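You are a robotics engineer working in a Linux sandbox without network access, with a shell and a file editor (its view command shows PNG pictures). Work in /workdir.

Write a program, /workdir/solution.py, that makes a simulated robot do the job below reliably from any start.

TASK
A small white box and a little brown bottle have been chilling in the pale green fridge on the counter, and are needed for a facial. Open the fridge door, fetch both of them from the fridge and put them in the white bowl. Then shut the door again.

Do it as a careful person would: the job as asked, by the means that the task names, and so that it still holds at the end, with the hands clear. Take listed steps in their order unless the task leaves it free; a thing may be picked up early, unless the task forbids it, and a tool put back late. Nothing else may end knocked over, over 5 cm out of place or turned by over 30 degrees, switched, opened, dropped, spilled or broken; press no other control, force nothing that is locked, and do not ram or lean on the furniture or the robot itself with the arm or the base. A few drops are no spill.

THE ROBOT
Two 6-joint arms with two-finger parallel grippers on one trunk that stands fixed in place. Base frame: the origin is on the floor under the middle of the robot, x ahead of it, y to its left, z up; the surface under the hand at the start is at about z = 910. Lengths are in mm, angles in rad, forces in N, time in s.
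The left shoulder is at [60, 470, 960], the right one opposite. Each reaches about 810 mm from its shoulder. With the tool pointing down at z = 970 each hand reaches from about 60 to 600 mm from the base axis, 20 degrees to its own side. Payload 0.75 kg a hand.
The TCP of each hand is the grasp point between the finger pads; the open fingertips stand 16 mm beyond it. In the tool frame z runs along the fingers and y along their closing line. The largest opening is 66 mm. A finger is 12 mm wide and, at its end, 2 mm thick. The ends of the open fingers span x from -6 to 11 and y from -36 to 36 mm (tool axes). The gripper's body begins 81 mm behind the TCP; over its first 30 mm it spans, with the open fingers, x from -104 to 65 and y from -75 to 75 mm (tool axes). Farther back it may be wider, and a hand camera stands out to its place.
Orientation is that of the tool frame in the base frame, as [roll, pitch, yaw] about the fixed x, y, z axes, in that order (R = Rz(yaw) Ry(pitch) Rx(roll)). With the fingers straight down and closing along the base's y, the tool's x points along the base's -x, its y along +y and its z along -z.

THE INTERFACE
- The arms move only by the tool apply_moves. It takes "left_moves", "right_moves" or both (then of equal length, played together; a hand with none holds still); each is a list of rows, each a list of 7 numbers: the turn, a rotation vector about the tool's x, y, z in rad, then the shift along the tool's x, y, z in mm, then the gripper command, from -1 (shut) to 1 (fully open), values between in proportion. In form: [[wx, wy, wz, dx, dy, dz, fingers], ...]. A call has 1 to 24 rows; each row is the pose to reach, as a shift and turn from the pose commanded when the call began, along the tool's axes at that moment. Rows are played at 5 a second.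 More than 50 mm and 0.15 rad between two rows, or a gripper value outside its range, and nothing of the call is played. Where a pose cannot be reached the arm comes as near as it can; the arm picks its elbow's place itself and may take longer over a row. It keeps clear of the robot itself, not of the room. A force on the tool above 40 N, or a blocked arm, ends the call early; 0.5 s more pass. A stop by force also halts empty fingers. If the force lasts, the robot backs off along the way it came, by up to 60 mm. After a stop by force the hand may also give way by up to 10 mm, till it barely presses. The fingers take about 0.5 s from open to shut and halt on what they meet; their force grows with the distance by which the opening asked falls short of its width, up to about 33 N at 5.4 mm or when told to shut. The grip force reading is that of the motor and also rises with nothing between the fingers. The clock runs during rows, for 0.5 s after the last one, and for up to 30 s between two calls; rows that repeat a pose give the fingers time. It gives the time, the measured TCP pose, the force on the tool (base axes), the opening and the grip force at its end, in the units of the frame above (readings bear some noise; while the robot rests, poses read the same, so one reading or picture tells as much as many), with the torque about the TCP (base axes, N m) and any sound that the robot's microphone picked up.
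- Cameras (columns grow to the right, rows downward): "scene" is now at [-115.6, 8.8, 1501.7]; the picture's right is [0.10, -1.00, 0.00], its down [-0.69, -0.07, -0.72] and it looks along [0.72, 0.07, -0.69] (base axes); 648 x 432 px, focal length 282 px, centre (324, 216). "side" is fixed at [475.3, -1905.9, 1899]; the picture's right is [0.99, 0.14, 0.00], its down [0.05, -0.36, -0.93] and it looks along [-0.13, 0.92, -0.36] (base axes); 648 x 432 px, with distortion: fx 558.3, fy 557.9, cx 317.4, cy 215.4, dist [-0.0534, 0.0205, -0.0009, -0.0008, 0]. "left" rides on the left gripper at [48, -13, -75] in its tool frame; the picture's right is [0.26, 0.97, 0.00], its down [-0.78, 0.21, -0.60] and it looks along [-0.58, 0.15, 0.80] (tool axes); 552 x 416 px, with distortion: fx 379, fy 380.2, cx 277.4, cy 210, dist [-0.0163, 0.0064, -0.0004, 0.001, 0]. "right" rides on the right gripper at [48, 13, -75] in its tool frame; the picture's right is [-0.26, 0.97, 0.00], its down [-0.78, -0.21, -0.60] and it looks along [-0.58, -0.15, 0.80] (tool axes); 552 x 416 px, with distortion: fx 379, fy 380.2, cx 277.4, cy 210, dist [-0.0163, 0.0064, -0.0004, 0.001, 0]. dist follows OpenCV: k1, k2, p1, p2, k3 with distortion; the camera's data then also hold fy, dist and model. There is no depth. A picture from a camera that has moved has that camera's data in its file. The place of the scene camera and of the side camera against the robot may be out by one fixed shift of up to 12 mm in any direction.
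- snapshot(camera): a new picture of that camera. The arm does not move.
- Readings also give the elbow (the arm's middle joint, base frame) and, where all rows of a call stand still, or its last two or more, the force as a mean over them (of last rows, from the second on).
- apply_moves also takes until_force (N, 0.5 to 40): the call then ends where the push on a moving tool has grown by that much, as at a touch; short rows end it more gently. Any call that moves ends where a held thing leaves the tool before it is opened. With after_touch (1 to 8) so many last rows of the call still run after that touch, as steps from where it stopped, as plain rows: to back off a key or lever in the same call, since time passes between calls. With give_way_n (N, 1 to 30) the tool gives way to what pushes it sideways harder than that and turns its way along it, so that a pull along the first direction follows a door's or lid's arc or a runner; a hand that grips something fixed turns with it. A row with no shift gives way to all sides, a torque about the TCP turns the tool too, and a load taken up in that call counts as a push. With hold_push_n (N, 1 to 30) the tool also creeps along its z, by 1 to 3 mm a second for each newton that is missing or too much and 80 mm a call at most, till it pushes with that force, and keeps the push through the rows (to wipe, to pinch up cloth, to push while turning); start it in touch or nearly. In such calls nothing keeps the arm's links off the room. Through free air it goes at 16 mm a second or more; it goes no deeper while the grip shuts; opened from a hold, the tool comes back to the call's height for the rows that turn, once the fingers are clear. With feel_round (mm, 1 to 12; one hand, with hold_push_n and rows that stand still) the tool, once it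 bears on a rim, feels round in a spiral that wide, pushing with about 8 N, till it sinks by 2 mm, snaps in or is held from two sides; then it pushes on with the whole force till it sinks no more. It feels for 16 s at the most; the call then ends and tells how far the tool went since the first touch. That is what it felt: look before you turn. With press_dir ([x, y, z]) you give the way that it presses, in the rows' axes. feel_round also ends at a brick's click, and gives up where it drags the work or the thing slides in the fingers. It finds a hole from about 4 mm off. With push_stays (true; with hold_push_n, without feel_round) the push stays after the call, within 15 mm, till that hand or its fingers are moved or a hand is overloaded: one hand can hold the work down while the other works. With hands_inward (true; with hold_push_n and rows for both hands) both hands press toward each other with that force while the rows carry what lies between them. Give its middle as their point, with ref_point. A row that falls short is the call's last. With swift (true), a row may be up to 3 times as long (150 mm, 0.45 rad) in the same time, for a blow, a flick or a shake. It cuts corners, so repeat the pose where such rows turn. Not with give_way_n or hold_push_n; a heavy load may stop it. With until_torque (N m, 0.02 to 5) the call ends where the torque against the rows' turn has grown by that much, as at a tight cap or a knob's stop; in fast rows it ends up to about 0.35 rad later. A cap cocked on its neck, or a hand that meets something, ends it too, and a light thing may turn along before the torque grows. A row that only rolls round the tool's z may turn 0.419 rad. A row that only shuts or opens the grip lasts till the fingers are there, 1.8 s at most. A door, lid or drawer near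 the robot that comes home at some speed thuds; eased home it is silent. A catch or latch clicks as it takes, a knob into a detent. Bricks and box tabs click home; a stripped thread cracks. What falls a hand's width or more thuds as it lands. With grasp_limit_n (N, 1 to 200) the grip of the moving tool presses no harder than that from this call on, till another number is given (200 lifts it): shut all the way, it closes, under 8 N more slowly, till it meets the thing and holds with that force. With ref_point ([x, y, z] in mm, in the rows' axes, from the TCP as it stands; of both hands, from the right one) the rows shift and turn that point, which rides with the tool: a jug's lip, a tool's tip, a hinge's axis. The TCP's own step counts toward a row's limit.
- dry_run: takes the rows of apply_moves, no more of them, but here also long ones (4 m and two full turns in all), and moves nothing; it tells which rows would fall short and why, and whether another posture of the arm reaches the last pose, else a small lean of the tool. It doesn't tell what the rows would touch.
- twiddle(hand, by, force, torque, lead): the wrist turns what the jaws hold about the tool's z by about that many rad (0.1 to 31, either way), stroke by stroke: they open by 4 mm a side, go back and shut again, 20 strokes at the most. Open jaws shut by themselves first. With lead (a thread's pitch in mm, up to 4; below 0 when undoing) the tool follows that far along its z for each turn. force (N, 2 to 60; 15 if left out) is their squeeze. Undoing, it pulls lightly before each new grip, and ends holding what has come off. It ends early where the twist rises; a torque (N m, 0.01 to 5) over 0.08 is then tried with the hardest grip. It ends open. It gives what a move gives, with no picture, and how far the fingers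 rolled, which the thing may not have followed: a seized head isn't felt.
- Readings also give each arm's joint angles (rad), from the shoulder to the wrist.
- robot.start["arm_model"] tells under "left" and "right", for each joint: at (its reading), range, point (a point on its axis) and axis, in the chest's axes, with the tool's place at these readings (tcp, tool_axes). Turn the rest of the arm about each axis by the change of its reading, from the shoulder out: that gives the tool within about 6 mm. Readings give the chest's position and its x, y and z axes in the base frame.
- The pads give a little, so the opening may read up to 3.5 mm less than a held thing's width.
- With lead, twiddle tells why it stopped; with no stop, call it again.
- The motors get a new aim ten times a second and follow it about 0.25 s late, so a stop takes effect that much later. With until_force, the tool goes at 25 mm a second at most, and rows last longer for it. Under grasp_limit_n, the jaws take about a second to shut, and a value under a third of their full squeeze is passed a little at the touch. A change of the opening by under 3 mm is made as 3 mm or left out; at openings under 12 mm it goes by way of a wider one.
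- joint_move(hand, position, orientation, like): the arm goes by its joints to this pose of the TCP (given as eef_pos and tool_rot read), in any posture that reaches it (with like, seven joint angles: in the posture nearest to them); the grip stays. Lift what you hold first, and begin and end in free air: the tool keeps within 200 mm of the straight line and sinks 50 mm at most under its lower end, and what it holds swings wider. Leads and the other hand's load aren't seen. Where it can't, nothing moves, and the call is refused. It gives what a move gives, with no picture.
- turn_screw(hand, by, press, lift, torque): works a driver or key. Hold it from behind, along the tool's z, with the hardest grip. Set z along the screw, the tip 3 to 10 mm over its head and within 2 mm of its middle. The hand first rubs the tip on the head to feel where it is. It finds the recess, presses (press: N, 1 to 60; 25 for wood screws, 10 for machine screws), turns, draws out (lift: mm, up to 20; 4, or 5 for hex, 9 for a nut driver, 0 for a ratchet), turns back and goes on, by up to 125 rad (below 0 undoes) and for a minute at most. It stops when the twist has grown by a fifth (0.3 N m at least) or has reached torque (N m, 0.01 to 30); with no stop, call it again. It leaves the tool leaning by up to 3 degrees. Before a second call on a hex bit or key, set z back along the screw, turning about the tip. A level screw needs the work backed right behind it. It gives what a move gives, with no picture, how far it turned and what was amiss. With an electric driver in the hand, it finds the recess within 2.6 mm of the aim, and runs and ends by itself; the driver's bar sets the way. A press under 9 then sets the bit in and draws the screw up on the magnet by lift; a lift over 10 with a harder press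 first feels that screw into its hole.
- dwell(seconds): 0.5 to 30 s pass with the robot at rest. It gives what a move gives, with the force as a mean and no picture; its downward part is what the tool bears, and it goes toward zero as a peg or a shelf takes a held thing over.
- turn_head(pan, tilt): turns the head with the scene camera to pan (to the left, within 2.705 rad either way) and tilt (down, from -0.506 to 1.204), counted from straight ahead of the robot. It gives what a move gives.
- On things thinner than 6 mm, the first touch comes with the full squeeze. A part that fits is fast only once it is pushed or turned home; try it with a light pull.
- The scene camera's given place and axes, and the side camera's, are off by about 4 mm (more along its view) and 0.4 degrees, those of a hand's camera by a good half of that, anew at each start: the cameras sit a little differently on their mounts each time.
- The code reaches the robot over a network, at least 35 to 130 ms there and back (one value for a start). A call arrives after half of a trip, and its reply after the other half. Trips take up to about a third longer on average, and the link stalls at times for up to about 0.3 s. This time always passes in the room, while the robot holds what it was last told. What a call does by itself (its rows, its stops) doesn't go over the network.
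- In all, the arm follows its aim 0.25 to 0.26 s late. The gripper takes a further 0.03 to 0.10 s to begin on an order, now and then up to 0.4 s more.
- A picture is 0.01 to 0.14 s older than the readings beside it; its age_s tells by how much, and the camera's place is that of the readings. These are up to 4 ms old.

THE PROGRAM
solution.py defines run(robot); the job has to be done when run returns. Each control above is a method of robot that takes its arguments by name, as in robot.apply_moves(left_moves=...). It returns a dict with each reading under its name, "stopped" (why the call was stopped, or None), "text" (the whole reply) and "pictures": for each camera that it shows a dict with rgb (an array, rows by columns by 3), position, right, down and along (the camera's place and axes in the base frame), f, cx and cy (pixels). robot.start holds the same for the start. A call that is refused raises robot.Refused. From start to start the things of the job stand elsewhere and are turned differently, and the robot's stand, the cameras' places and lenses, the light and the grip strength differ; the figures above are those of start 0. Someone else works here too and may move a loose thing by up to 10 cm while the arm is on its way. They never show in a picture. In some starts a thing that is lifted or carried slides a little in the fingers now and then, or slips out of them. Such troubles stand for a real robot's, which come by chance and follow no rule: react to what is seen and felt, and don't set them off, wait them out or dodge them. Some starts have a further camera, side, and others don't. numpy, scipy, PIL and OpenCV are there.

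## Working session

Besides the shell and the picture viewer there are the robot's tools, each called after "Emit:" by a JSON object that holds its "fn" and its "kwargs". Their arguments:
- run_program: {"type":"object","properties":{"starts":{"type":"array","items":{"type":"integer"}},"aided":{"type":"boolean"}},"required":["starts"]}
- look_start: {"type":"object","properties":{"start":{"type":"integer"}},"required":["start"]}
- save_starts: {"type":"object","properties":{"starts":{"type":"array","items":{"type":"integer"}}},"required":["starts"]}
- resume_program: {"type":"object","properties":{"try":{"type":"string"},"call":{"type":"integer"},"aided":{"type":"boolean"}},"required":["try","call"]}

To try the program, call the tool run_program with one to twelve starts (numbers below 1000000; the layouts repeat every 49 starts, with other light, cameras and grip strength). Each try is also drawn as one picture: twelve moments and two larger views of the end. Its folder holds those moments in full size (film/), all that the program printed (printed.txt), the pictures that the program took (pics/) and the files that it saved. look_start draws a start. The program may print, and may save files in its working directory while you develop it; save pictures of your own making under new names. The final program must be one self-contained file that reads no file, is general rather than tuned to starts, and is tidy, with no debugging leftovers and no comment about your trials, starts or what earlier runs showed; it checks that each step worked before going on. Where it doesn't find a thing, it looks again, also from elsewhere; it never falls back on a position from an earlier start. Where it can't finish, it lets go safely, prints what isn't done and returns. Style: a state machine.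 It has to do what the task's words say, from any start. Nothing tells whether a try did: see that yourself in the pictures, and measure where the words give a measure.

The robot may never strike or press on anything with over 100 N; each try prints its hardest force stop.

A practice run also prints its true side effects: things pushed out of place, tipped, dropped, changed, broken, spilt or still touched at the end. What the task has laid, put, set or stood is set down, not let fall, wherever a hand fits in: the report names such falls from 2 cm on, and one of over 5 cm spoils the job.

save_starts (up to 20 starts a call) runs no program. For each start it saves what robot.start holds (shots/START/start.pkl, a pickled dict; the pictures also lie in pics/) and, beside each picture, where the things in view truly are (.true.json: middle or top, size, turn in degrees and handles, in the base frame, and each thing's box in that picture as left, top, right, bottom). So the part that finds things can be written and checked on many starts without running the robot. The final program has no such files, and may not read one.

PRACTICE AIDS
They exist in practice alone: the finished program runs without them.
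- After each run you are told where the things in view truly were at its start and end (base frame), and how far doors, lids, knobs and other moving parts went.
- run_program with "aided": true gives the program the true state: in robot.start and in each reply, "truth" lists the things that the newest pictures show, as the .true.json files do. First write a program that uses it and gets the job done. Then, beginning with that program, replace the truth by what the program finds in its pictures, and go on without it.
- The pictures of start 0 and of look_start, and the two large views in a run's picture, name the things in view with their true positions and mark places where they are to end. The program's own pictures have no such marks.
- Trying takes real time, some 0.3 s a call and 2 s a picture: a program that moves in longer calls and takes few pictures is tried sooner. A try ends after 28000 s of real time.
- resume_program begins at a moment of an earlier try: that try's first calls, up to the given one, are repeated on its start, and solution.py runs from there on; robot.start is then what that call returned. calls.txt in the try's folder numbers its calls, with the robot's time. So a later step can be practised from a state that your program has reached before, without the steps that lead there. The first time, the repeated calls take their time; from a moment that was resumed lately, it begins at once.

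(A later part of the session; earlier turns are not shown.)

```bash
cd /workdir && ls && wc -l src/* && cat src/a_head.py src/b_vision.py
```

```text
cam.py
e1.py
e2.py
e3.py
e4.py
kin.py
lg.py
lib0.py
lib1.py
m.png
m2.png
mk.sh
mont.py
pics
rep.py
runs
sh.py
shots
solution.py
src
src_014
src_015
start0
summ.py
t1.py
t10.py
t11.py
t12.py
t13.py
t14.py
t15.py
t16.py
t17.py
t18.py
t19.py
t2.py
t3.py
t4.py
t5.py
t6.py
t7.py
t8.py
t9.py
tv.py
vis.py
x1.py
x2.py
   74 src/a_head.py
  240 src/b_vision.py
  150 src/c_arm.py
  659 src/d_job.py
   44 src/z_dev.py
 1167 total
"""Fetch the bottle and the box from the little fridge, stand them in the bowl, shut the door.

The head camera finds things roughly; each hand then finds them again with its own camera,
because a hand truly lies some way from where its motors say it is. Lengths are in mm and
angles in degrees.
"""
import copy
from collections import Counter

import cv2
import numpy as np
from scipy.ndimage import gaussian_filter1d
from scipy.spatial.transform import Rotation


# ---------------------------------------------------------------- geometry

def vec(*values):
    return np.array(values, float)


def unit(v):
    return v / np.linalg.norm(v)


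def flat(v):
    return vec(v[0], v[1], 0)


def turn(axis, degrees):
    return Rotation.from_rotvec(np.asarray(axis, float) * np.radians(degrees)).as_matrix()


def spin(degrees):
    return turn(UP, degrees)


def bearing(v):
    return np.degrees(np.arctan2(v[1], v[0]))


def tool(heading, pitch, roll=0):
    """Tool axes for fingers that point along a heading and down from level by pitch."""
    return spin(heading) @ turn((0, 1, 0), 90 + pitch) @ spin(roll)


def span(half, step):
    """Steps from -half to half, zero among them."""
    return step * np.arange(-(half // step), half // step + 1)


def grid(*axes):
    return np.stack(np.meshgrid(*axes, indexing='ij'), -1).reshape(-1, len(axes)).astype(float)


def cuboid(low, high):
    return grid(*zip(low, high))


def rounded(low, high, radius):
    ways = np.array([unit(w) for w in grid(*[(-1, 0, 1)] * 3) if w.any()])
    corners = cuboid(np.add(low, radius), np.subtract(high, radius))
    return (corners[:, None] + radius * ways).reshape(-1, 3)


def lathe(profile, sides=24):
    a = np.linspace(0, 2 * np.pi, sides, endpoint=False)
    return np.concatenate([np.c_[r * np.cos(a), r * np.sin(a), np.full(sides, z)] for r, z in profile])


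UP = vec(0, 0, 1)
LEVEL = np.eye(3)
COUNTER = 910.0

class Pose:
    def __init__(self, pos, rot=LEVEL):
        self.pos, self.rot = np.array(pos, float), rot

    def at(self, points):
        return self.pos + np.asarray(points, float) @ self.rot.T

    def local(self, points):
        return (np.asarray(points, float) - self.pos) @ self.rot

    def moved(self, by):
        return Pose(self.pos + by, self.rot)

    @property
    def yaw(self):
        return bearing(self.rot[:, 0])

    @property
    def lean(self):
        return np.degrees(np.arccos(np.clip(self.rot[2, 2], -1, 1)))


# ---------------------------------------------------------------- what the things look like
# A model is a list of convex parts, each with the colour map in which it stands out. The fridge
# and the bowl have their origin at their foot, the door at its hinge, the rest in their middle.

HINGE = vec(-170, -132, 0)
BAR = vec(-28, 242, 155)
DOOR_SWEEP = 268.5
FRIDGE_FLOOR = 48.0
SHUT_FRIDGE = [('mint', rounded((-170, -135, 15), (140, 135, 310), 10))]
CABINET = [('mint', rounded((-144, -135, 15), (136, 135, 310), 10)),
           ('shade', cuboid((-143, -110, 62), (-142, 110, 294)))]
DOOR = [('mint', rounded((0, -3, 15), (26, 267, 310), 10))]
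HANDLE = [('steel', lathe([(2, -55), (4, -53), (4.9, -50), (4.9, 50), (4, 53), (2, 55)], 16)),
          ('mint', DOOR[0][1] - BAR)]

BOWL_RADIUS, BOWL_HEIGHT, BOWL_FLOOR = 70.0, 56.0, 7.0
BOWL = [('pale', lathe([(70, 56), (70, 54), (63, 30), (52, 12), (42, 1)], 36))]

ARCH = [(-16, 12.5 * np.cos(a), 18 + 12.5 * np.sin(a)) for a in np.linspace(0, np.pi, 13)]
LABEL = np.array(ARCH + [(-16, -12.5, -16), (-16, 12.5, -16)])
CARTON = cuboid((-16, -17.5, -52.5), (16, 17.5, 52.5))
LID = cuboid((-16, -17.5, 52), (16, 17.5, 52.5))
FLASK = lathe([(14.5, -46.5), (14.5, 2.5), (8.4, 27.5), (4, 46.5)])
BOTTLE = [('amber', lathe([(14.5, -1.5), (14.5, 2.5), (13.3, 7.5), (10.8, 11.2), (8, 13)])),
          ('gold', lathe([(8.4, 13), (8.4, 27.5)])),
          ('black', lathe([(5.2, 28), (5.2, 43.5), (3, 46.5)]))]


def door_pose(fridge, angle):
    return Pose(fridge.at(HINGE), fridge.rot @ spin(angle))


# ---------------------------------------------------------------- vision

class View:
    """A picture with its camera, and colour maps that hardly depend on brightness and colour cast."""

    def __init__(self, picture):
        self.pos = np.array(picture['position'], float)
        u, _, vt = np.linalg.svd(np.array([picture['right'], picture['down'], picture['along']], float))
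        self.axes = u @ vt
        self.focal = vec(picture['f'], picture.get('fy') or picture['f'])
        self.centre = vec(picture['cx'], picture['cy'])
        self.dist = np.zeros(5) if picture.get('dist') is None else np.array(picture['dist'], float)
        rgb = np.asarray(picture['rgb'], np.float32)
        self.hidden = np.zeros(rgb.shape[:2], np.uint8)
        self.colour = np.log(cv2.GaussianBlur(rgb, (0, 0), 0.6) + 12)
        r, g, b = np.moveaxis(self.colour, -1, 0)
        light = (r + g + b) / 3
        bright = light >= np.percentile(light, 60)
        light, cool, red = (m - np.median(m[bright]) for m in (light, b - r, r - g))
        green = -red - 0.25 * cool
        self.maps = {'mint': np.clip(green, -0.06, 0.1) * 10 + np.clip(cool, -0.3, 0.15) * 2,
                     'shade': np.clip(-light, -0.1, 0.8) * 2.5,
                     'steel': -np.clip(green, -0.1, 0.1) * 7 - np.clip(cool, -0.5, 0.15) * 1.5 + np.clip(-light - 0.15, 0, 0.6),
                     'pale': np.clip(cool, -0.4, 0.3) * 4,
                     'blue': np.clip(cool, 0, 0.6) * 2.2,
                     'amber': np.clip(red, 0, 0.6) * 1.6 + np.clip(-light, 0, 1.2) * 0.4,
                     'gold': np.clip(-cool - 1.6 * red, 0, 0.6) * 2,
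                     'black': np.clip(-light - np.clip(-cool, 0, 2), 0, 1.6) * 1.2,
                     'white': light * 2.5 + np.clip(red, -0.1, 0.06) * 8}

    def project(self, points):
        q = (np.asarray(points, float) - self.pos) @ self.axes.T
        n = q[..., :2] / np.maximum(q[..., 2:], 5)
        r2 = np.minimum((n ** 2).sum(-1, keepdims=True), 2)
        return n * (1 + r2 * (self.dist[0] + r2 * self.dist[1])) * self.focal + self.centre - 0.5

    def ray(self, pixel):
        n = (np.asarray(pixel, float) + 0.5 - self.centre) / self.focal
        n = n / (1 + (n @ n) * (self.dist[0] + (n @ n) * self.dist[1]))
        return unit(np.append(n, 1) @ self.axes)

    def silhouette(self, points, margin=0):
        mask = np.zeros_like(self.hidden)
        hull = cv2.convexHull(np.clip(self.project(points), -5000, 5000).astype(np.int32))
        cv2.fillConvexPoly(mask, hull, 1)
        return cv2.polylines(mask, [hull], True, 1, 2 * margin + 1)

    def hide(self, points, margin=3):
        self.hidden |= self.silhouette(points, margin)

    def hide_fingers(self, pos, rot, width):
        edges_of_finger = ((8, 0, 17), (8, 3, 17), (25, 0, -30), (20, 22, -34), (27, 0, -52), (24, 28, -52))
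        for side in (-1, 1):
            self.hide(Pose(pos, rot).at([(a * x, side * (width / 2 + 1 + y), z) for x, y, z in edges_of_finger for a in (-1, 1)]))

    def hide_black(self, points):
        """Hide what is large and black within the outline of these points."""
        dark = (self.maps['black'] > 0.6) * self.silhouette(points)
        self.hidden |= cv2.dilate(cv2.morphologyEx(dark, cv2.MORPH_OPEN, np.ones((5, 5), np.uint8)), np.ones((9, 9), np.uint8))

    def hide_unchanged(self, earlier):
        change = cv2.GaussianBlur(self.colour - earlier.colour, (0, 0), 1.0)
        change = np.abs(change - np.median(change, axis=(0, 1))).max(2) > 0.14
        self.hidden |= 1 - cv2.dilate(change.astype(np.uint8), np.ones((9, 9), np.uint8))

    def copy(self):
        twin = copy.copy(self)
        twin.hidden = self.hidden.copy()
        return twin

    def shows(self, points):
        return sample(self.hidden, self.project(points)[None], 1)[0] == 0


def sample(image, pixels, outside=0):
    uv = np.asarray(pixels, np.float32)
    return cv2.remap(image, uv[..., 0], uv[..., 1], cv2.INTER_LINEAR, borderMode=cv2.BORDER_CONSTANT, borderValue=outside)


def outline(view, part, pose, spacing=3.0):
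    """Points of a convex part along its outline in the picture, with the outline's outward normals."""
    uv = view.project(pose.at(part)).astype(np.float32)
    i = cv2.convexHull(uv, returnPoints=False)[:, 0]
    j = np.roll(i, -1)
    edge = uv[j] - uv[i]
    length = np.linalg.norm(edge, axis=1) + 1e-9
    ends = np.r_[0, np.cumsum(length)]
    n = int(np.clip(ends[-1] / spacing, 12, 1000 / spacing))
    along = (np.arange(n) + 0.5) * ends[-1] / n
    k = np.searchsorted(ends, along) - 1
    f = ((along - ends[k]) / length[k])[:, None]
    return part[i[k]] * (1 - f) + part[j[k]] * f, np.c_[edge[k, 1], -edge[k, 0]] / length[k, None]


def search(view, model, spots, turns=(LEVEL,), gap=2.5, spacing=8.0):
    """The pose among these whose outlines have the most contrast, and that contrast."""
    best, score = None, -np.inf
    maps = {name: np.where(view.hidden > 0, np.nan, cv2.GaussianBlur(view.maps[name], (0, 0), gap / 2)).astype(np.float32)
            for name, _ in model}
    for rot in turns:
        for some in np.array_split(spots, 1 + len(spots) // 800):
            total = 0
            for name, part in model:
                points, normals = outline(view, part, Pose(some.mean(0), rot), spacing)
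                uv = view.project(some[:, None] + points @ rot.T)
                step = sample(maps[name], uv - gap * normals, np.nan) - sample(maps[name], uv + gap * normals, np.nan)
                seen = np.isfinite(step)
                total = total + np.where(seen, np.clip(step, -0.4, 0.7), 0).sum(1) / (0.6 * seen.sum(1) + 0.4 * len(points)) / len(model)
            if total.max() > score:
                best, score = Pose(some[total.argmax()], rot), total.max()
    return best, score


def edges(view, model, pose, reach):
    """For points on the model's outlines: normal, nearest edge in the picture, its strength, and whether it is in view."""
    found = []
    offsets = np.arange(-reach - 1.5, reach + 1.6, 0.5)
    for name, part in model:
        points, normals = outline(view, part, pose)
        uv = view.project(pose.at(points))
        lines = uv[:, None] + offsets[:, None] * normals[:, None]
        covered = sample(view.hidden, lines, 1)
        slope = -5 * gaussian_filter1d(sample(view.maps[name], lines), 1.6, axis=1, order=1, mode='nearest')
        slope[cv2.dilate(covered, np.ones((1, 7), np.uint8)) > 0] = 0
        k = np.clip((slope * np.exp(-0.5 * (offsets / reach) ** 2)).argmax(1), 1, len(offsets) - 2)
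        a, b, c = (slope[np.arange(len(k)), k + d] for d in (-1, 0, 1))
        peak = offsets[k] + 0.5 * np.clip(0.5 * (a - c) / np.minimum(a - 2 * b + c, -1e-6), -1, 1)
        seen = covered[:, len(offsets) // 2] == 0
        found.append((points, normals, uv + peak[:, None] * normals, np.clip(b / 0.35, 0, 1) * seen, seen))
    return [np.concatenate(column) for column in zip(*found)]


def fit(view, model, guess, slack, twist, reaches=(9, 6, 4, 3, 2.5)):
    """Pull the model's outlines onto the picture's edges. Gives the pose and the share of the outline that agrees.

    slack (mm) and twist (degrees) tell how far the pose may plausibly be from the guess, along and about x, y and z.
    """
    spread = np.r_[slack, np.radians(twist)]
    change = np.zeros(6)

    def changed(x):
        return Pose(guess.pos + x[:3], Rotation.from_rotvec(x[3:]).as_matrix() @ guess.rot)

    def misses(x):
        return ((view.project(changed(x).at(points)) - targets) * normals).sum(1)

    for reach in reaches:
        points, normals, targets, strength, seen = edges(view, model, changed(change), reach)
        for _ in range(3):
            miss = misses(change)
            slopes = np.stack([(misses(change + step) - miss) / step.sum() for step in np.diag([0.1] * 3 + [1e-3] * 3)], 1)
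            weight = strength / (1 + (miss / max(0.8, reach / 3)) ** 2) / max(1.5, reach / 3) ** 2
            change = change - np.linalg.solve(slopes.T @ (weight[:, None] * slopes) + np.diag(spread ** -2),
                                              slopes.T @ (weight * miss) + change / spread ** 2)
    agrees = (strength > 0.4) & (abs(misses(change)) < 1.5)
    return changed(change), agrees.sum() / max(seen.sum(), 0.5 * len(seen))


def find_on_counter(view, model, guess, reach, twist):
    """Find a large thing that stands on the counter, within reach and twist of where it is expected."""
    for step, turn_step in ((7, 5), (3, 2)):
        spots = guess.pos + grid(span(reach, step), span(reach, step), [0])
        guess, score = search(view, model, spots, [spin(a) @ guess.rot for a in span(twist, turn_step)], spacing=6)
        reach, twist = min(reach, 12), min(twist, 4)
    pose, share = fit(view, model, guess, (12, 12, 0.7), (0.2, 0.2, 3 if twist else 0.1), (5, 4, 3, 2.5))
    return Pose(flat(pose.pos) + UP * COUNTER, spin(pose.yaw)), share, score


def find_handle(view, guess, depth, reach):
    ahead = unit(flat(guess.pos - view.pos))
    spots = guess.pos + grid(span(depth, 8), span(reach, 2), span(35, 5)) @ np.array([ahead, np.cross(UP, ahead), UP])
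    rough, _ = search(view, HANDLE, spots, [turn(ahead, a) @ guess.rot for a in span(9, 3)], gap=4)
    return fit(view, HANDLE, rough, (10, 10, 10), (3, 3, 3))


def find_near(view, model, guess, reach, turns=(LEVEL,), twist=(4, 4, 0.1)):
    """Find a small thing in a hand camera's picture, within reach of where it is expected."""
    sight = guess.pos - view.pos
    ahead = unit(sight)
    step = np.linalg.norm(sight) / 75
    offsets = grid(span(reach * 2 / 3, 10), span(reach, step), span(reach, step))
    across = unit(np.cross(view.axes[1], ahead))
    spots = guess.pos + offsets @ np.array([ahead, across, np.cross(ahead, across)])
    rough, _ = search(view, model, spots, [rot @ guess.rot for rot in turns], gap=5)
    return fit(view, model, rough, (10, 10, 10), twist)
```

```bash
cd /workdir && cat src/c_arm.py src/z_dev.py
```

```text
# ---------------------------------------------------------------- arms

UPPER_ARM, FOREARM, HAND = np.hypot(60, 300), 300.0, 200.0
FULL_STRETCH = 604.0
WIDE = 66.0
SAG = vec(0, 0, 4)


class Trouble(Exception):
    """A step did not work; the text tells how."""


class Arm:
    """One arm. Its poses are in its own readings: the head camera's frame plus `shift`.

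    `goal` is where the hand should be, and `aim`, which is the goal plus `lead`, is what the motors are told.
    """

    def __init__(self, robot, side):
        self.robot, self.side = robot, side
        self.sign = 1 if side == 'left' else -1
        self.shoulder = vec(60, 470 * self.sign, 960)
        self.home = vec(260, 450 * self.sign, 1200), tool(0, 75)
        self.lead, self.shift, self.opening = SAG, vec(0, 0, 0), WIDE
        self.heard_click = False
        self.read(robot.start)
        self.stay()

    def read(self, reply):
        self.pos = np.array(reply[self.side + '_eef_pos'], float)
        self.rot = Rotation.from_euler('xyz', reply[self.side + '_tool_rot']).as_matrix()
        self.force = np.array(reply[self.side + '_contact_force'], float)
        self.elbow = np.array(reply[self.side + '_elbow'], float)
        self.angles = np.array(reply[self.side + '_joint angles'], float)
        self.width = reply[self.side + '_grip_width']
        self.stopped = reply.get('stopped')
        self.heard_click |= any('heard' in line and 'click' in line for line in reply.get('text', '').splitlines())

    def stay(self):
        """After a stop the robot aims at where the hand is."""
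        self.aim, self.goal, self.goal_rot = self.pos.copy(), self.pos - self.lead, self.rot.copy()

    def links(self):
        """Convex lumps that the arm stays within."""
        ends = ((self.shoulder, 100), (self.elbow, 80), (self.pos - self.rot[:, 2] * HAND, 70),
                (self.pos - self.rot[:, 2] * 90, 130), (self.pos, 60))
        balls = [rounded(middle - radius, middle + radius, radius) for middle, radius in ends]
        return [np.r_[a, b] for a, b in zip(balls, balls[1:])]

    def wrist(self, pos, rot):
        return pos - rot[:, 2] * HAND - self.shoulder

    def stretch(self, pos, rot):
        return np.linalg.norm(self.wrist(pos, rot))

    def joints(self, pos, rot):
        """Joint angles (rad) with the elbow up and the wrist bent the usual way."""
        w = self.wrist(pos, rot)
        bend = np.arccos(np.clip((w @ w - UPPER_ARM ** 2 - FOREARM ** 2) / (2 * UPPER_ARM * FOREARM), -1, 1))
        lean = np.arctan2(np.hypot(w[0], w[1]), w[2]) - np.arctan2(FOREARM * np.sin(bend), UPPER_ARM + FOREARM * np.cos(bend))
        m = (spin(bearing(w)) @ turn((0, 1, 0), np.degrees(lean + bend))).T @ rot
        crank, s = np.arctan2(60, 300), -self.sign
        return vec(s * np.radians(bearing(w)), lean - crank, 0, bend + crank, s * np.arctan2(m[1, 2], m[0, 2]),
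                   np.arccos(np.clip(m[2, 2], -1, 1)), s * np.arctan2(m[2, 1], -m[2, 0]))

    def leeway(self, pos, rot):
        """How far the pose is from the ends of the arm's reach and joints, and from a straight wrist, roughly in mm."""
        q = self.joints(pos, rot)
        return min(0.6 * (600 - self.stretch(pos, rot)), 60 * (q[5] - 0.3), 60 * (2.15 - q[5]), 120 * (3.02 - abs(q[6])))

    def within_reach(self, pos, rot):
        w = self.wrist(pos, rot)
        return pos - unit(w) * max(0, np.linalg.norm(w) - FULL_STRETCH)

    def try_follow(self, poses, step=30, opening=None, rest=0, **options):
        """Go through the poses in straight lines. False if the robot stopped on the way."""
        if opening is not None:
            self.opening = min(opening, WIDE)
        path, pos0, rot0 = [], self.aim, self.goal_rot
        for pos, rot in poses:
            pos = self.within_reach(pos + self.lead, rot)
            swing = Rotation.from_matrix(rot0.T @ rot).as_rotvec()
            n = int(max(np.linalg.norm(pos - pos0) / step, np.linalg.norm(swing) / 0.12)) + 1
            path += [(pos0 + (pos - pos0) * f, rot0 @ Rotation.from_rotvec(swing * f).as_matrix())
                     for f in np.arange(1, n + 1) / n]
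            pos0, rot0 = pos, rot
        path += path[-1:] * rest
        self.goal = np.array(poses[-1][0], float)
        while path:
            part, path = path[:24], path[24:]
            axes = self.goal_rot.T
            rows = [[*Rotation.from_matrix(axes @ rot).as_rotvec().tolist(), *(axes @ (pos - self.aim)).tolist(),
                     float(self.opening / WIDE * 2 - 1)] for pos, rot in part]
            self.read(self.robot.apply_moves(**{self.side + '_moves': rows}, **options))
            if self.stopped:
                self.stay()
                return False
            self.aim, self.goal_rot = part[-1]
        return True

    def follow(self, poses, **options):
        if not self.try_follow(poses, **options):
            raise Trouble(f'the {self.side} arm was stopped: {self.stopped}')

    def move(self, pos, rot=None, **options):
        self.follow([(pos, self.goal_rot if rot is None else rot)], **options)

    def settle(self, tolerance=2.5, tries=2):
        """In free air, aim past the goal by as much as the soft joints fall short of it."""
        for _ in range(tries):
            miss = self.within_reach(self.goal, self.goal_rot) - self.pos
            if np.linalg.norm(miss) < tolerance:
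                break
            self.lead = np.clip(self.lead + 0.8 * miss, (-9, -9, -8), (9, 9, 18))
            self.try_follow([(self.goal, self.goal_rot)], rest=1)

    def relax(self):
        """Stop pushing sideways."""
        self.lead = UP * self.lead[2]
        self.try_follow([(flat(self.pos) + UP * self.goal[2], self.goal_rot)], step=12, rest=1)

    def grip(self, opening, **options):
        self.try_follow([(self.goal, self.goal_rot)], opening=opening, rest=1, **options)

    def travel(self, pos, rot, **options):
        """Go to a pose through free air; by the joints where the wrist has far to turn."""
        self.lead = SAG
        if np.abs(self.joints(pos, rot) - self.angles)[4:].max() < 1.2:
            self.move(pos, rot, step=45, **options)
        else:
            self.joint_move(pos, rot)

    def joint_move(self, pos, rot):
        self.read(self.robot.joint_move(hand=self.side, position=(pos + self.lead).tolist(), like=self.joints(pos, rot).tolist(),
                                        orientation=Rotation.from_matrix(rot).as_euler('xyz').tolist()))
        if self.stopped:
            self.stay()
            raise Trouble(f'the {self.side} arm was stopped: {self.stopped}')
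        self.aim, self.goal, self.goal_rot = pos + self.lead, pos.copy(), rot

    def park(self):
        self.travel(*self.home, opening=WIDE)

    def look(self, past_fingers=True):
        view = View(self.robot.snapshot(camera=self.side)['pictures'][self.side])
        if past_fingers:
            view.hide_fingers(self.pos, self.rot, self.width)
        return view


# ---------------------------------------------------------------- DEV ONLY
import pickle, sys
np.set_printoptions(precision=1, suppress=True, linewidth=220)
TR = {}
NAMES = {'skincare fridge door': 'door', 'skincare fridge': 'fridge', 'eye gel box': 'box', 'lavender oil bottle': 'bottle', 'manicure soak bowl': 'bowl'}
def log(*a):
    with open('log.txt', 'a') as f: print(*a, file=f)
def caller():
    f = sys._getframe(2); out = []
    while f is not None and f.f_code.co_name not in ('run', '_run'):
        if f.f_code.co_name not in ('follow', 'try_follow', 'move', 'call', '<lambda>', '<listcomp>', '<genexpr>'): out.append(f.f_code.co_name)
        f = f.f_back
    return '.'.join(out[::-1][-3:])
class Spy:
    def __init__(s, robot):
        s.robot = robot; s.start = robot.start; s.Refused = robot.Refused; s.n = 0; s.last = robot.start; s.job = None
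    def __getattr__(s, name):
        def call(**k):
            r = getattr(s.robot, name)(**k); s.n += 1; tag = caller()
            for x in r.get('truth', []) or []:
                if x['name'] in NAMES: TR[NAMES[x['name']]] = x
            if name == 'snapshot':
                d = dict(r); d['arms'] = {h: (np.array(s.last[h + '_eef_pos']), Rotation.from_euler('xyz', s.last[h + '_tool_rot']).as_matrix(), s.last[h + '_grip_width'], s.last[h + '_joint angles']) for h in ('left', 'right')}
                d['TR'] = dict(TR); d['n'] = s.n
                with open('log.pkl', 'ab') as f: pickle.dump((tag, k['camera'], d), f)
                log(s.n, tag, 'SNAP', k['camera'], *['%s %s %s %s|' % (n, [int(c) for c in x['centre']], x.get('yaw', x.get('now')), x.get('tilt', '') or '') for n, x in TR.items()])
            else:
                s.last = r
                hs = [k['hand']] if 'hand' in k else [h for h in ('left', 'right') if h + '_moves' in k]
                extra = [l[:160] for l in r['text'].split('\n') if not l.startswith(('left', 'right', 'chest', 'head', 'time_s', 'truth', 'stops so', 'stopped in'))]
                for h in hs:
                    a = getattr(s.job, h); p = np.array(r[h + '_eef_pos'])
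                    log(s.n, tag, h[0], 't%.0f' % r['time_s'], 'at', p, 'err', p - a.goal, 'lead', a.lead, 'F', np.array(r[h + '_contact_force']), 'w', r[h + '_grip_width'], 'gf', r[h + '_finger_force'], 'q', np.round(r[h + '_joint angles'], 2).tolist(), ('STOP ' + r['stopped'][:110]) if r['stopped'] else '', *extra)
            return r
        return call
_Job = Job
class Job(_Job):
    def __init__(s, robot):
        robot.job = s
        _Job.__init__(s, robot)
_run = run
def run(robot):
    _run(Spy(robot))
```

```bash
cd /workdir && sed -n 1,420p src/d_job.py
```

```text
# ---------------------------------------------------------------- room for the hand

FRIDGE_BLOCKS = [((-140, 110, 0), (140, 135, 310)), ((-140, -135, 0), (140, -110, 310)),
                 ((-140, -135, 0), (140, 135, FRIDGE_FLOOR)), ((-140, -135, 285), (140, 135, 310)),
                 ((-130, -110, 186), (140, 110, 194)), ((110, -135, 0), (140, 135, 310))]
HAND_BODY = np.concatenate([grid((-20, 20), span(75, 15), (-81, -96, -111)), cuboid((40, -30, -88), (65, 30, -68)),
                            cuboid((-104, -22, -90), (-50, 22, -81)), cuboid((-111, -22, -116), (-75, 22, -96)),
                            lathe([(35, -130), (35, -165), (35, -200)], 8)])


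def finger_points(opening):
    return np.array([(x * a, y * (opening / 2 + b), z) for x in (-1, 1) for y in (-1, 1)
                     for a, b, z in ((6, 2, 16), (14, 9, 0), (21, 16, -16), (28, 22, -32), (25, 28, -60))])


def gap_to_block(points, low, high):
    beyond = np.maximum(np.subtract(low, points), np.subtract(points, high))
    return (np.linalg.norm(np.maximum(beyond, 0), axis=1) + np.minimum(beyond.max(1), 0)).min()


def gap_to_column(points, radius, low, high):
    beyond = np.c_[np.linalg.norm(points[:, :2], axis=1) - radius, np.maximum(low - points[:, 2], points[:, 2] - high)]
    return (np.linalg.norm(np.maximum(beyond, 0), axis=1) + np.minimum(beyond.max(1), 0)).min()


# ---------------------------------------------------------------- the two things to fetch

class Item:
    """A thing to fetch. It is taken near its top, by fingers that lean toward its foot."""
    pose = None
    inside = True
    in_bowl = False

    @property
    def lying(self):
        return self.pose.lean > 45

    def grip_pose(self, pose, around, lean):
        rot = pose.rot @ tool(around, lean, 180)
        return pose.at(UP * self.grip_height) + rot[:, 2] * (-5 if self.lying else self.depth), rot

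    def is_held(self, width):
        return self.widths[0] < width < self.widths[1]


class Bottle(Item):
    name, hull, colour, in_hand = 'bottle', FLASK, 'amber', BOTTLE
    radius, half_width, half_height = 15, 14.5, 46.5
    grip_height, depth, opening, squeeze, widths = 20.5, 3, 46, 15, (5, 32)

    def model(self, inside, lying):
        return BOTTLE

    def headings(self, step):
        return [0]

    def misfit(self, around):
        return 0


class Box(Item):
    name, hull, colour, in_hand = 'box', CARTON, 'blue', [('white', LID), ('white', CARTON), ('blue', LABEL)]
    radius, half_width, half_height = 22, 16.5, 52.5
    grip_height, depth, opening, squeeze, widths = 33.5, 6, WIDE, 8, (26, 51)

    def model(self, inside, lying):
        faces = [('white' if inside else 'pale', CARTON)]
        return faces + [('blue', LABEL)] if inside and not lying else faces

    def headings(self, step):
        return span(48, step)

    def misfit(self, around):
        return abs((around + 45) % 90 - 45)


# ---------------------------------------------------------------- the job

DOOR_OPEN, HANDOVER = 95.0, 28.0
GRIP_ON_BAR = vec(0, 0, -8)
HEAD_POSES = ((0.12, 0.7), (-0.05, 0.62), (0.35, 0.8), (0.12, 0.5))
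WAITING = vec(280, 300, 1200), tool(-5, 30, 180)
LYING = [spin(a) @ turn((0, 1, 0), 90) for a in range(0, 360, 15)]


class Job:
    """The states are the methods from `survey` on; each returns the name of the next one."""

    def __init__(self, robot):
        self.robot = robot
        self.left, self.right = Arm(robot, 'left'), Arm(robot, 'right')
        self.items = [Bottle(), Box()]
        self.item = self.plan = None
        self.fridge = self.bowl = self.bowl_shift = self.before = None
        self.angle = 0.0
        self.on_handle = self.on_top = None
        self.door_is_shut = False
        self.tries = Counter()

    # -- looking with the head

    def overview(self):
        view = View(self.robot.snapshot(camera='scene')['pictures']['scene'])
        for link in self.left.links() + self.right.links():
            view.hide_black(link)
        return view

    def overviews(self):
        """The usual picture, then others with the head turned elsewhere."""
        yield self.overview()
        for pan, tilt in HEAD_POSES[1:]:
            self.robot.turn_head(pan=pan, tilt=tilt)
            view = self.overview()
            self.robot.turn_head(pan=HEAD_POSES[0][0], tilt=HEAD_POSES[0][1])
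            yield view

    def see_bowl(self, view, reach=130):
        guess = self.bowl or Pose(vec(420, 230, COUNTER))
        bowl, share, score = find_on_counter(view, BOWL, guess, reach, 0)
        log('   see_bowl', bowl.pos, 'q%.2f s%.2f' % (share, score))
        if share > 0.6 and score > 0.3:
            self.bowl = bowl
        return self.bowl is bowl

    def see_cabinet(self, view):
        view = view.copy()
        view.hide(door_pose(self.fridge, self.angle).at(DOOR[0][1]))
        model, enough = (CABINET, 0.33) if self.angle > 50 else (CABINET[:1], 0.55)
        fridge, share, score = find_on_counter(view, model, self.fridge, 50, 20)
        log('   see_cabinet', fridge.pos, round(fridge.yaw, 1), 'q%.2f s%.2f' % (share, score))
        if share > enough:
            self.fridge = fridge
        return self.fridge is fridge

    def see_door(self):
        """Measure the door's angle; the hands have to be away from it."""
        for view in self.overviews():
            door, share, score = find_on_counter(view, DOOR, door_pose(self.fridge, self.angle), 35, 30)
            log('   see_door', door.pos, round(door.yaw, 1), 'q%.2f s%.2f' % (share, score))
            if share > 0.35:
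                self.angle = door.yaw - self.fridge.yaw
                if not self.see_cabinet(view) or self.angle < 50:
                    self.fridge = Pose(door.pos - self.fridge.rot @ HINGE, self.fridge.rot)
                self.angle = door.yaw - self.fridge.yaw
                return
        raise Trouble("I can't see the door")

    def see_in_fridge(self, view, item):
        spots = self.fridge.at(grid(np.arange(-132, 80, 4), span(96, 3), [FRIDGE_FLOOR + item.half_height]))
        model = item.model(True, False)
        pose, score = search(view, model, spots, [self.fridge.rot], gap=1.5, spacing=2.5)
        log('   see_in_fridge', item.name, pose.pos, 's%.2f' % score)
        if score > 0.3:
            item.pose, item.inside = fit(view, model, pose, (5, 5, 0.5), (0.1, 0.1, 0.1), (2, 1.5))[0], True
        return score > 0.3

    def see_anywhere(self, view, item, gap=1.5):
        """Look for the item standing or lying, on the counter and on the fridge's floor."""
        view.hide(self.bowl.at(BOWL[0][1]), 1)
        for other in self.items:
            if other is not item and other.pose:
                view.hide(other.pose.at(other.hull), 1)
        counter = grid(np.arange(200, 760, 4), np.arange(-340, 540, 4), [COUNTER])
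        counter = counter[(np.abs(self.fridge.local(counter)[:, :2]) > (150, 145)).any(1)]
        floor = self.fridge.at(grid(np.arange(-136, 80, 4), span(96, 4), [FRIDGE_FLOOR]))
        best = 0.27
        for inside, surface in ((False, counter), (True, floor)):
            for lying, height, turns in ((False, item.half_height, [spin(a) for a in item.headings(15)]), (True, item.half_width, LYING)):
                spots = surface + UP * height
                spots = spots[np.concatenate([view.shows(some) for some in np.array_split(spots, 4)])]
                if len(spots):
                    pose, score = search(view, item.model(inside, lying), spots, turns, gap=gap, spacing=2 * gap)
                    log('   see_anywhere', item.name, inside, lying, len(spots), pose.pos, pose.rot[:, 2], 's%.2f' % score)
                    if score > best:
                        best, item.pose, item.inside = score, pose, inside
        return item.pose is not None

    # -- the door

    def bowl_in_way(self):
        """How far the bowl reaches into the door's sweep."""
        from_hinge = self.fridge.local(self.bowl.pos) - HINGE
        return DOOR_SWEEP + BOWL_RADIUS + 2 - np.hypot(*from_hinge[:2]) if from_hinge[0] < 20 else 0

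    def handle(self, angle):
        door = door_pose(self.fridge, angle)
        return Pose(door.at(BAR), door.rot)

    def door_grip(self, arm, angle):
        """The hand's pose on the handle at this angle of the door."""
        pos = self.handle(angle).at(GRIP_ON_BAR) + arm.shift
        if arm is self.left:
            rot = tool(self.fridge.yaw - 8 + 0.7 * angle, 15)
        else:
            shut = self.handle(0).at(GRIP_ON_BAR)
            heading, pitch = next((pair for pair in ((20, 20), (25, 15), (30, 12), (35, 8))
                                   if arm.stretch(shut, tool(*pair)) < 575), (40, 5))
            rot = tool(heading + (85 - heading) * angle / DOOR_OPEN, pitch + (38 - pitch) * min(1, angle / 40))
        return pos - rot[:, 2] * 1, rot

    def door_hand(self, angle):
        """The right hand works the door, but for a nearly shut one that is out of its reach."""
        pos, rot = self.door_grip(self.right, 0)
        far = self.right.stretch(pos - self.right.shift, rot) > 580
        return self.left if far and angle < HANDOVER - 8 else self.right

    def sight_handle(self, arm):
        """Learn where the handle is in this arm's readings: how far off from a distance, then how far aside from close by."""
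        handle = self.handle(self.angle)
        rot = self.door_grip(arm, self.angle)[1]
        ahead, level_view = unit(flat(rot[:, 2])), tool(bearing(rot[:, 2]), 36)
        for back in (230, 200, 170, 140):
            spot = handle.pos + arm.shift - ahead * back + UP * 10
            log('   far look', back, 'leeway %.0f' % arm.leeway(spot, level_view))
            if arm.leeway(spot, level_view) < 0 and back > 140:
                continue
            arm.move(spot, level_view, step=45, opening=WIDE, rest=1)
            seen, share = find_handle(arm.look(), handle.moved(arm.shift), 32, 60)
            log('   handle far', seen.pos - handle.pos, 'q%.2f' % share)
            if share > 0.45:
                arm.shift = flat(seen.pos - handle.pos)
                break
        else:
            raise Trouble("I can't see the handle")
        for back, reach in ((100, 36), (60, 12)):
            pos, rot = self.door_grip(arm, self.angle)
            arm.move(pos - rot[:, 2] * back, rot, rest=1)
            arm.settle()
            view, guess = arm.look(), handle.moved(arm.shift)
            seen, share = find_handle(view, guess, 0, reach)
            if share > 0.4:
                sight = unit(flat(seen.pos - view.pos))
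                arm.shift = arm.shift + flat(seen.pos - guess.pos) - sight * (sight @ (seen.pos - guess.pos))
            log('   handle near', seen.pos - handle.pos, 'q%.2f' % share, 'shift', arm.shift)

    def take_handle(self, arm):
        """Grip the handle, and fit the hand's arc to where the fingers have come to rest."""
        fresh = self.on_handle is not arm
        if not fresh and arm.opening == 0:
            return self.check_handle(arm)
        if fresh:
            self.leave_handle()
            arm.park()
            self.sight_handle(arm)
            pos, rot = self.door_grip(arm, self.angle)
            arm.move(pos - rot[:, 2] * 25, step=20, opening=32, rest=1)
            arm.settle()
            self.on_handle = arm
            arm.move(pos, step=12)
        arm.grip(0, grasp_limit_n=200)
        self.check_handle(arm)
        axes = self.handle(self.angle).rot
        miss = flat(arm.pos - self.door_grip(arm, self.angle)[0]) @ axes
        if not fresh:
            self.angle -= np.degrees(miss[0] / BAR[1])
        arm.shift, arm.lead = arm.shift + axes @ (miss * (fresh, 1, 0)), UP * arm.lead[2]
        log('   anchor', miss, 'shift', arm.shift, 'angle %.1f' % self.angle)

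    def check_handle(self, arm):
        if not 5 < arm.width < 16:
            raise Trouble('the handle is not between the fingers')

    def leave_handle(self):
        arm, self.on_handle = self.on_handle, None
        if arm:
            arm.relax()
            arm.grip(36)
            arm.try_follow([(arm.goal - arm.goal_rot[:, 2] * back + UP * up, arm.goal_rot) for back, up in ((35, 0), (90, 20))], step=20)
            arm.park()

    def soft_way(self, arm):
        """The part of a pull away from the fridge's hold on the counter along which the arm is a soft spring."""
        hold = (self.fridge.pos + self.on_top.pos) / 2 if self.on_top else self.fridge.pos
        way = unit(np.cross(UP, arm.wrist(arm.pos, arm.rot)))
        return way * (way @ unit(flat(self.handle(0).pos - hold)))

    def unlatch(self, arm):
        """Pull the door off its catch. False if the fridge would rather slide."""
        start, out, soft = arm.pos.copy(), -self.fridge.rot[:, 0], self.soft_way(arm)
        pos, rot = self.door_grip(arm, self.angle)
        for k in range(1, 12):
            arm.try_follow([(pos + soft * 6.5 * k + out * (4 + 1.2 * k), rot)])
            log('   advance %.1f T %.1f' % ((arm.pos - start) @ out, -arm.force @ soft))
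            if arm.stopped or (arm.pos - start) @ out > 9 + 0.5 * k:
                break
        for self.angle, part in ((4, 0.6), (6, 0.3), (8, 0)):
            pos, rot = self.door_grip(arm, self.angle)
            arm.try_follow([(pos + soft * 6.5 * k * part, rot)], step=8)
            log('   advance %.1f T %.1f' % ((arm.pos - start) @ out, -arm.force @ soft))
        self.check_handle(arm)
        view, before = self.overview(), self.fridge
        self.see_bowl(view)
        self.see_cabinet(view)
        slid, self.fridge = abs(before.local(self.fridge.pos)[1]), before
        log('   slid %.1f' % slid)
        return (arm.pos - start) @ out > 25 and slid < 9

    def hold_fridge(self, arm):
        """Lay the shut fingers on the edge of the fridge's top and bear down a little, so that it stays put."""
        spot = self.fridge.at((-85, 114 * arm.sign, 350)) + flat(arm.shift)
        rots = [tool(bearing(spot - arm.shoulder) - 10 * arm.sign, pitch) for pitch in (20, 15, 10, 5)]
        rot = next((rot for rot in rots if arm.stretch(spot, rot) < 585), rots[-1])
        arm.park()
        self.on_top = arm
        arm.follow([(spot - flat(rot[:, 2]) * 170 + UP * 25, rot), (spot + UP * 20, rot), (spot, rot)], step=40, opening=0)
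        arm.move(spot, rest=19, hold_push_n=12 + 4 * self.tries['catch'], press_dir=(-UP @ rot).tolist(), push_stays=True)
        if arm.pos[2] < COUNTER + 303:
            arm.shift = arm.shift - self.fridge.rot[:, 1] * 20 * arm.sign
            raise Trouble('the fingers missed the top of the fridge')

    def release_fridge(self):
        arm, self.on_top = self.on_top, None
        if arm:
            above = arm.goal + UP * 110
            arm.try_follow([(above, arm.goal_rot), (above - flat(arm.goal_rot[:, 2]) * 170, arm.goal_rot)])
            arm.joint_move(*arm.home)

    def swing(self, arm, angle):
        while abs(angle - self.angle) > 0.1:
            end = self.angle + np.clip(angle - self.angle, -32, 32)
            arm.follow([self.door_grip(arm, a) for a in np.linspace(self.angle, end, 9)[1:]], step=25)
            self.angle = end
            self.check_handle(arm)

    def press_home(self, arm):
        soft = self.soft_way(arm)
        for k in range(13):
            if arm.heard_click:
                break
            pos, rot = self.door_grip(arm, max(4.5 - 1.2 * k, -5))
            arm.try_follow([(pos - soft * 5 * max(0, k - 2), rot)])
        self.angle = 0.0

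    # -- the items

    def wanted(self):
        return [item for item in self.items if not item.in_bowl and self.tries[item.name] < 5]

    def room(self, pos, rot, item):
        """How far the left hand at this pose stays from everything but the item and what it rests on."""
        fingers = Pose(pos, rot).at(finger_points(item.opening))
        fingers[:, 2] += 14 * item.lying * (fingers[:, 2] < item.pose.pos[2] + 5)
        points = np.r_[fingers, Pose(pos, rot).at(HAND_BODY)]
        local = self.fridge.local(points)
        gaps = [gap_to_block(local, *block) for block in FRIDGE_BLOCKS]
        gaps += [gap_to_block(door_pose(self.fridge, self.angle).local(points), (0, 0, 0), (26, 267, 310)),
                 gap_to_column(self.bowl.local(points), BOWL_RADIUS, 0, BOWL_HEIGHT), points[:, 2].min() - COUNTER]
        gaps += [gap_to_column(other.pose.local(points), other.radius, -other.half_height, other.half_height)
                 for other in self.items if other is not item and other.pose]
        return min(gaps)

    def plan_grip(self, item):
        """The best way to take the item: its merit, the item's pose, and the fingers' way round it and lean."""
        def merit(pose, around, lean):
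            pos, rot = item.grip_pose(pose, around, lean)
            margin = min(self.left.leeway(pos + self.left.shift, rot), 16)
            if margin < -10 or rot[2, 2] > 0:
                return -100
            margin = min(margin, *(self.room(pos - rot[:, 2] * back, rot, item) + back / 10 for back in (0, 60)))
            over_counter = BOWL_FLOOR + item.half_height + item.grip_height + (HAND_BODY @ tool(0, lean, 180)[2]).min()
            askew = item.misfit(around) * (1 if item.lying else 0.05) + 30 * abs(rot[2, 1])
            return margin + 0.4 * (min(over_counter, 22) - 22) - askew - 0.03 * abs(lean - 20)

        poses = [item.pose]
        if item.lying and item.hull is CARTON:
            poses.append(Pose(item.pose.pos, spin(180) @ item.pose.rot))
        leans = np.r_[np.arange(7.5, 35, 2.5), np.arange(35, 76, 5)]
        ways = [(pose, around, lean) for pose in poses for around in range(-180, 180, 5) for lean in leans]
        return max(((merit(*way), *way) for way in ways), key=lambda plan: plan[0])

    def over_bowl(self, lean):
        """The hand's axes over the bowl, and the level way in which its fingers point."""
        heading = bearing(self.bowl.pos - self.left.shoulder) + 25
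        return tool(heading, lean, 180), spin(heading)[:, 0]

    def sight_bowl(self, lean):
        """Look into the bowl with the empty hand, and learn where the bowl is in that hand's readings."""
        arm = self.left
        rot, ahead = self.over_bowl(lean)
        shift = arm.shift if self.bowl_shift is None else self.bowl_shift
        for back, up in ((45, 150), (70, 190)):
            arm.move(self.bowl.pos + shift - ahead * back + UP * up, rot, step=40, opening=WIDE, rest=1)
            view = arm.look()
            rim = self.bowl.moved(shift + UP * BOWL_HEIGHT)
            seen, share = find_near(view, [('pale', BOWL[0][1] - UP * BOWL_HEIGHT)], rim, 45, twist=(2, 2, 0.1))
            log('   sight_bowl', seen.pos - rim.pos + shift, 'q%.2f' % share)
            if share > 0.6:
                self.bowl_shift = seen.pos - rim.pos + shift
                return view
        raise Trouble("the hand's camera doesn't show the bowl")

    def carry(self, poses, step):
        """Like following the poses, but on after a slide in the fingers."""
        arm = self.left
        for pose in poses:
            for _ in range(3):
                arrived = arm.try_follow([pose], step=step)
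                if not self.item.is_held(arm.width):
                    raise Trouble(f'the {self.item.name} slipped out of the fingers')
                if arrived:
                    break
            else:
                raise Trouble(f'the left arm was stopped: {arm.stopped}')

    def held_foot(self, lean):
        """Where the held item's foot is from the hand; it may have slid or swung in the fingers."""
        arm, item = self.left, self.item
        view, upright = arm.look(False), arm.rot @ tool(0, lean, 180).T
        model = [(name, part - UP * item.grip_height) for name, part in item.in_hand]
        spots = Pose(arm.pos, arm.rot).at(grid(span(14, 2), span(3, 3), span(12, 2) - item.depth))
        turns = [turn(arm.rot[:, 1], a) @ upright @ spin(b) for a in span(40, 5) for b in item.headings(6)]
        seen, share = fit(view, model, search(view, model, spots, turns, gap=8, spacing=16)[0], (4, 4, 4), (4, 4, 4), (12, 8, 5, 4, 3))
        log('   held', arm.rot.T @ (seen.pos - arm.pos), Rotation.from_matrix(upright.T @ seen.rot).as_euler('zyx', degrees=True), 'q%.2f' % share)
        if share < 0.45:
            seen = Pose(arm.pos - arm.rot[:, 2] * item.depth, upright)
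        return arm.goal_rot @ arm.rot.T @ (seen.at(-UP * (item.grip_height + item.half_height)) - arm.pos)

    def withdraw(self):
        """Back the left hand out the way it came, and up."""
```

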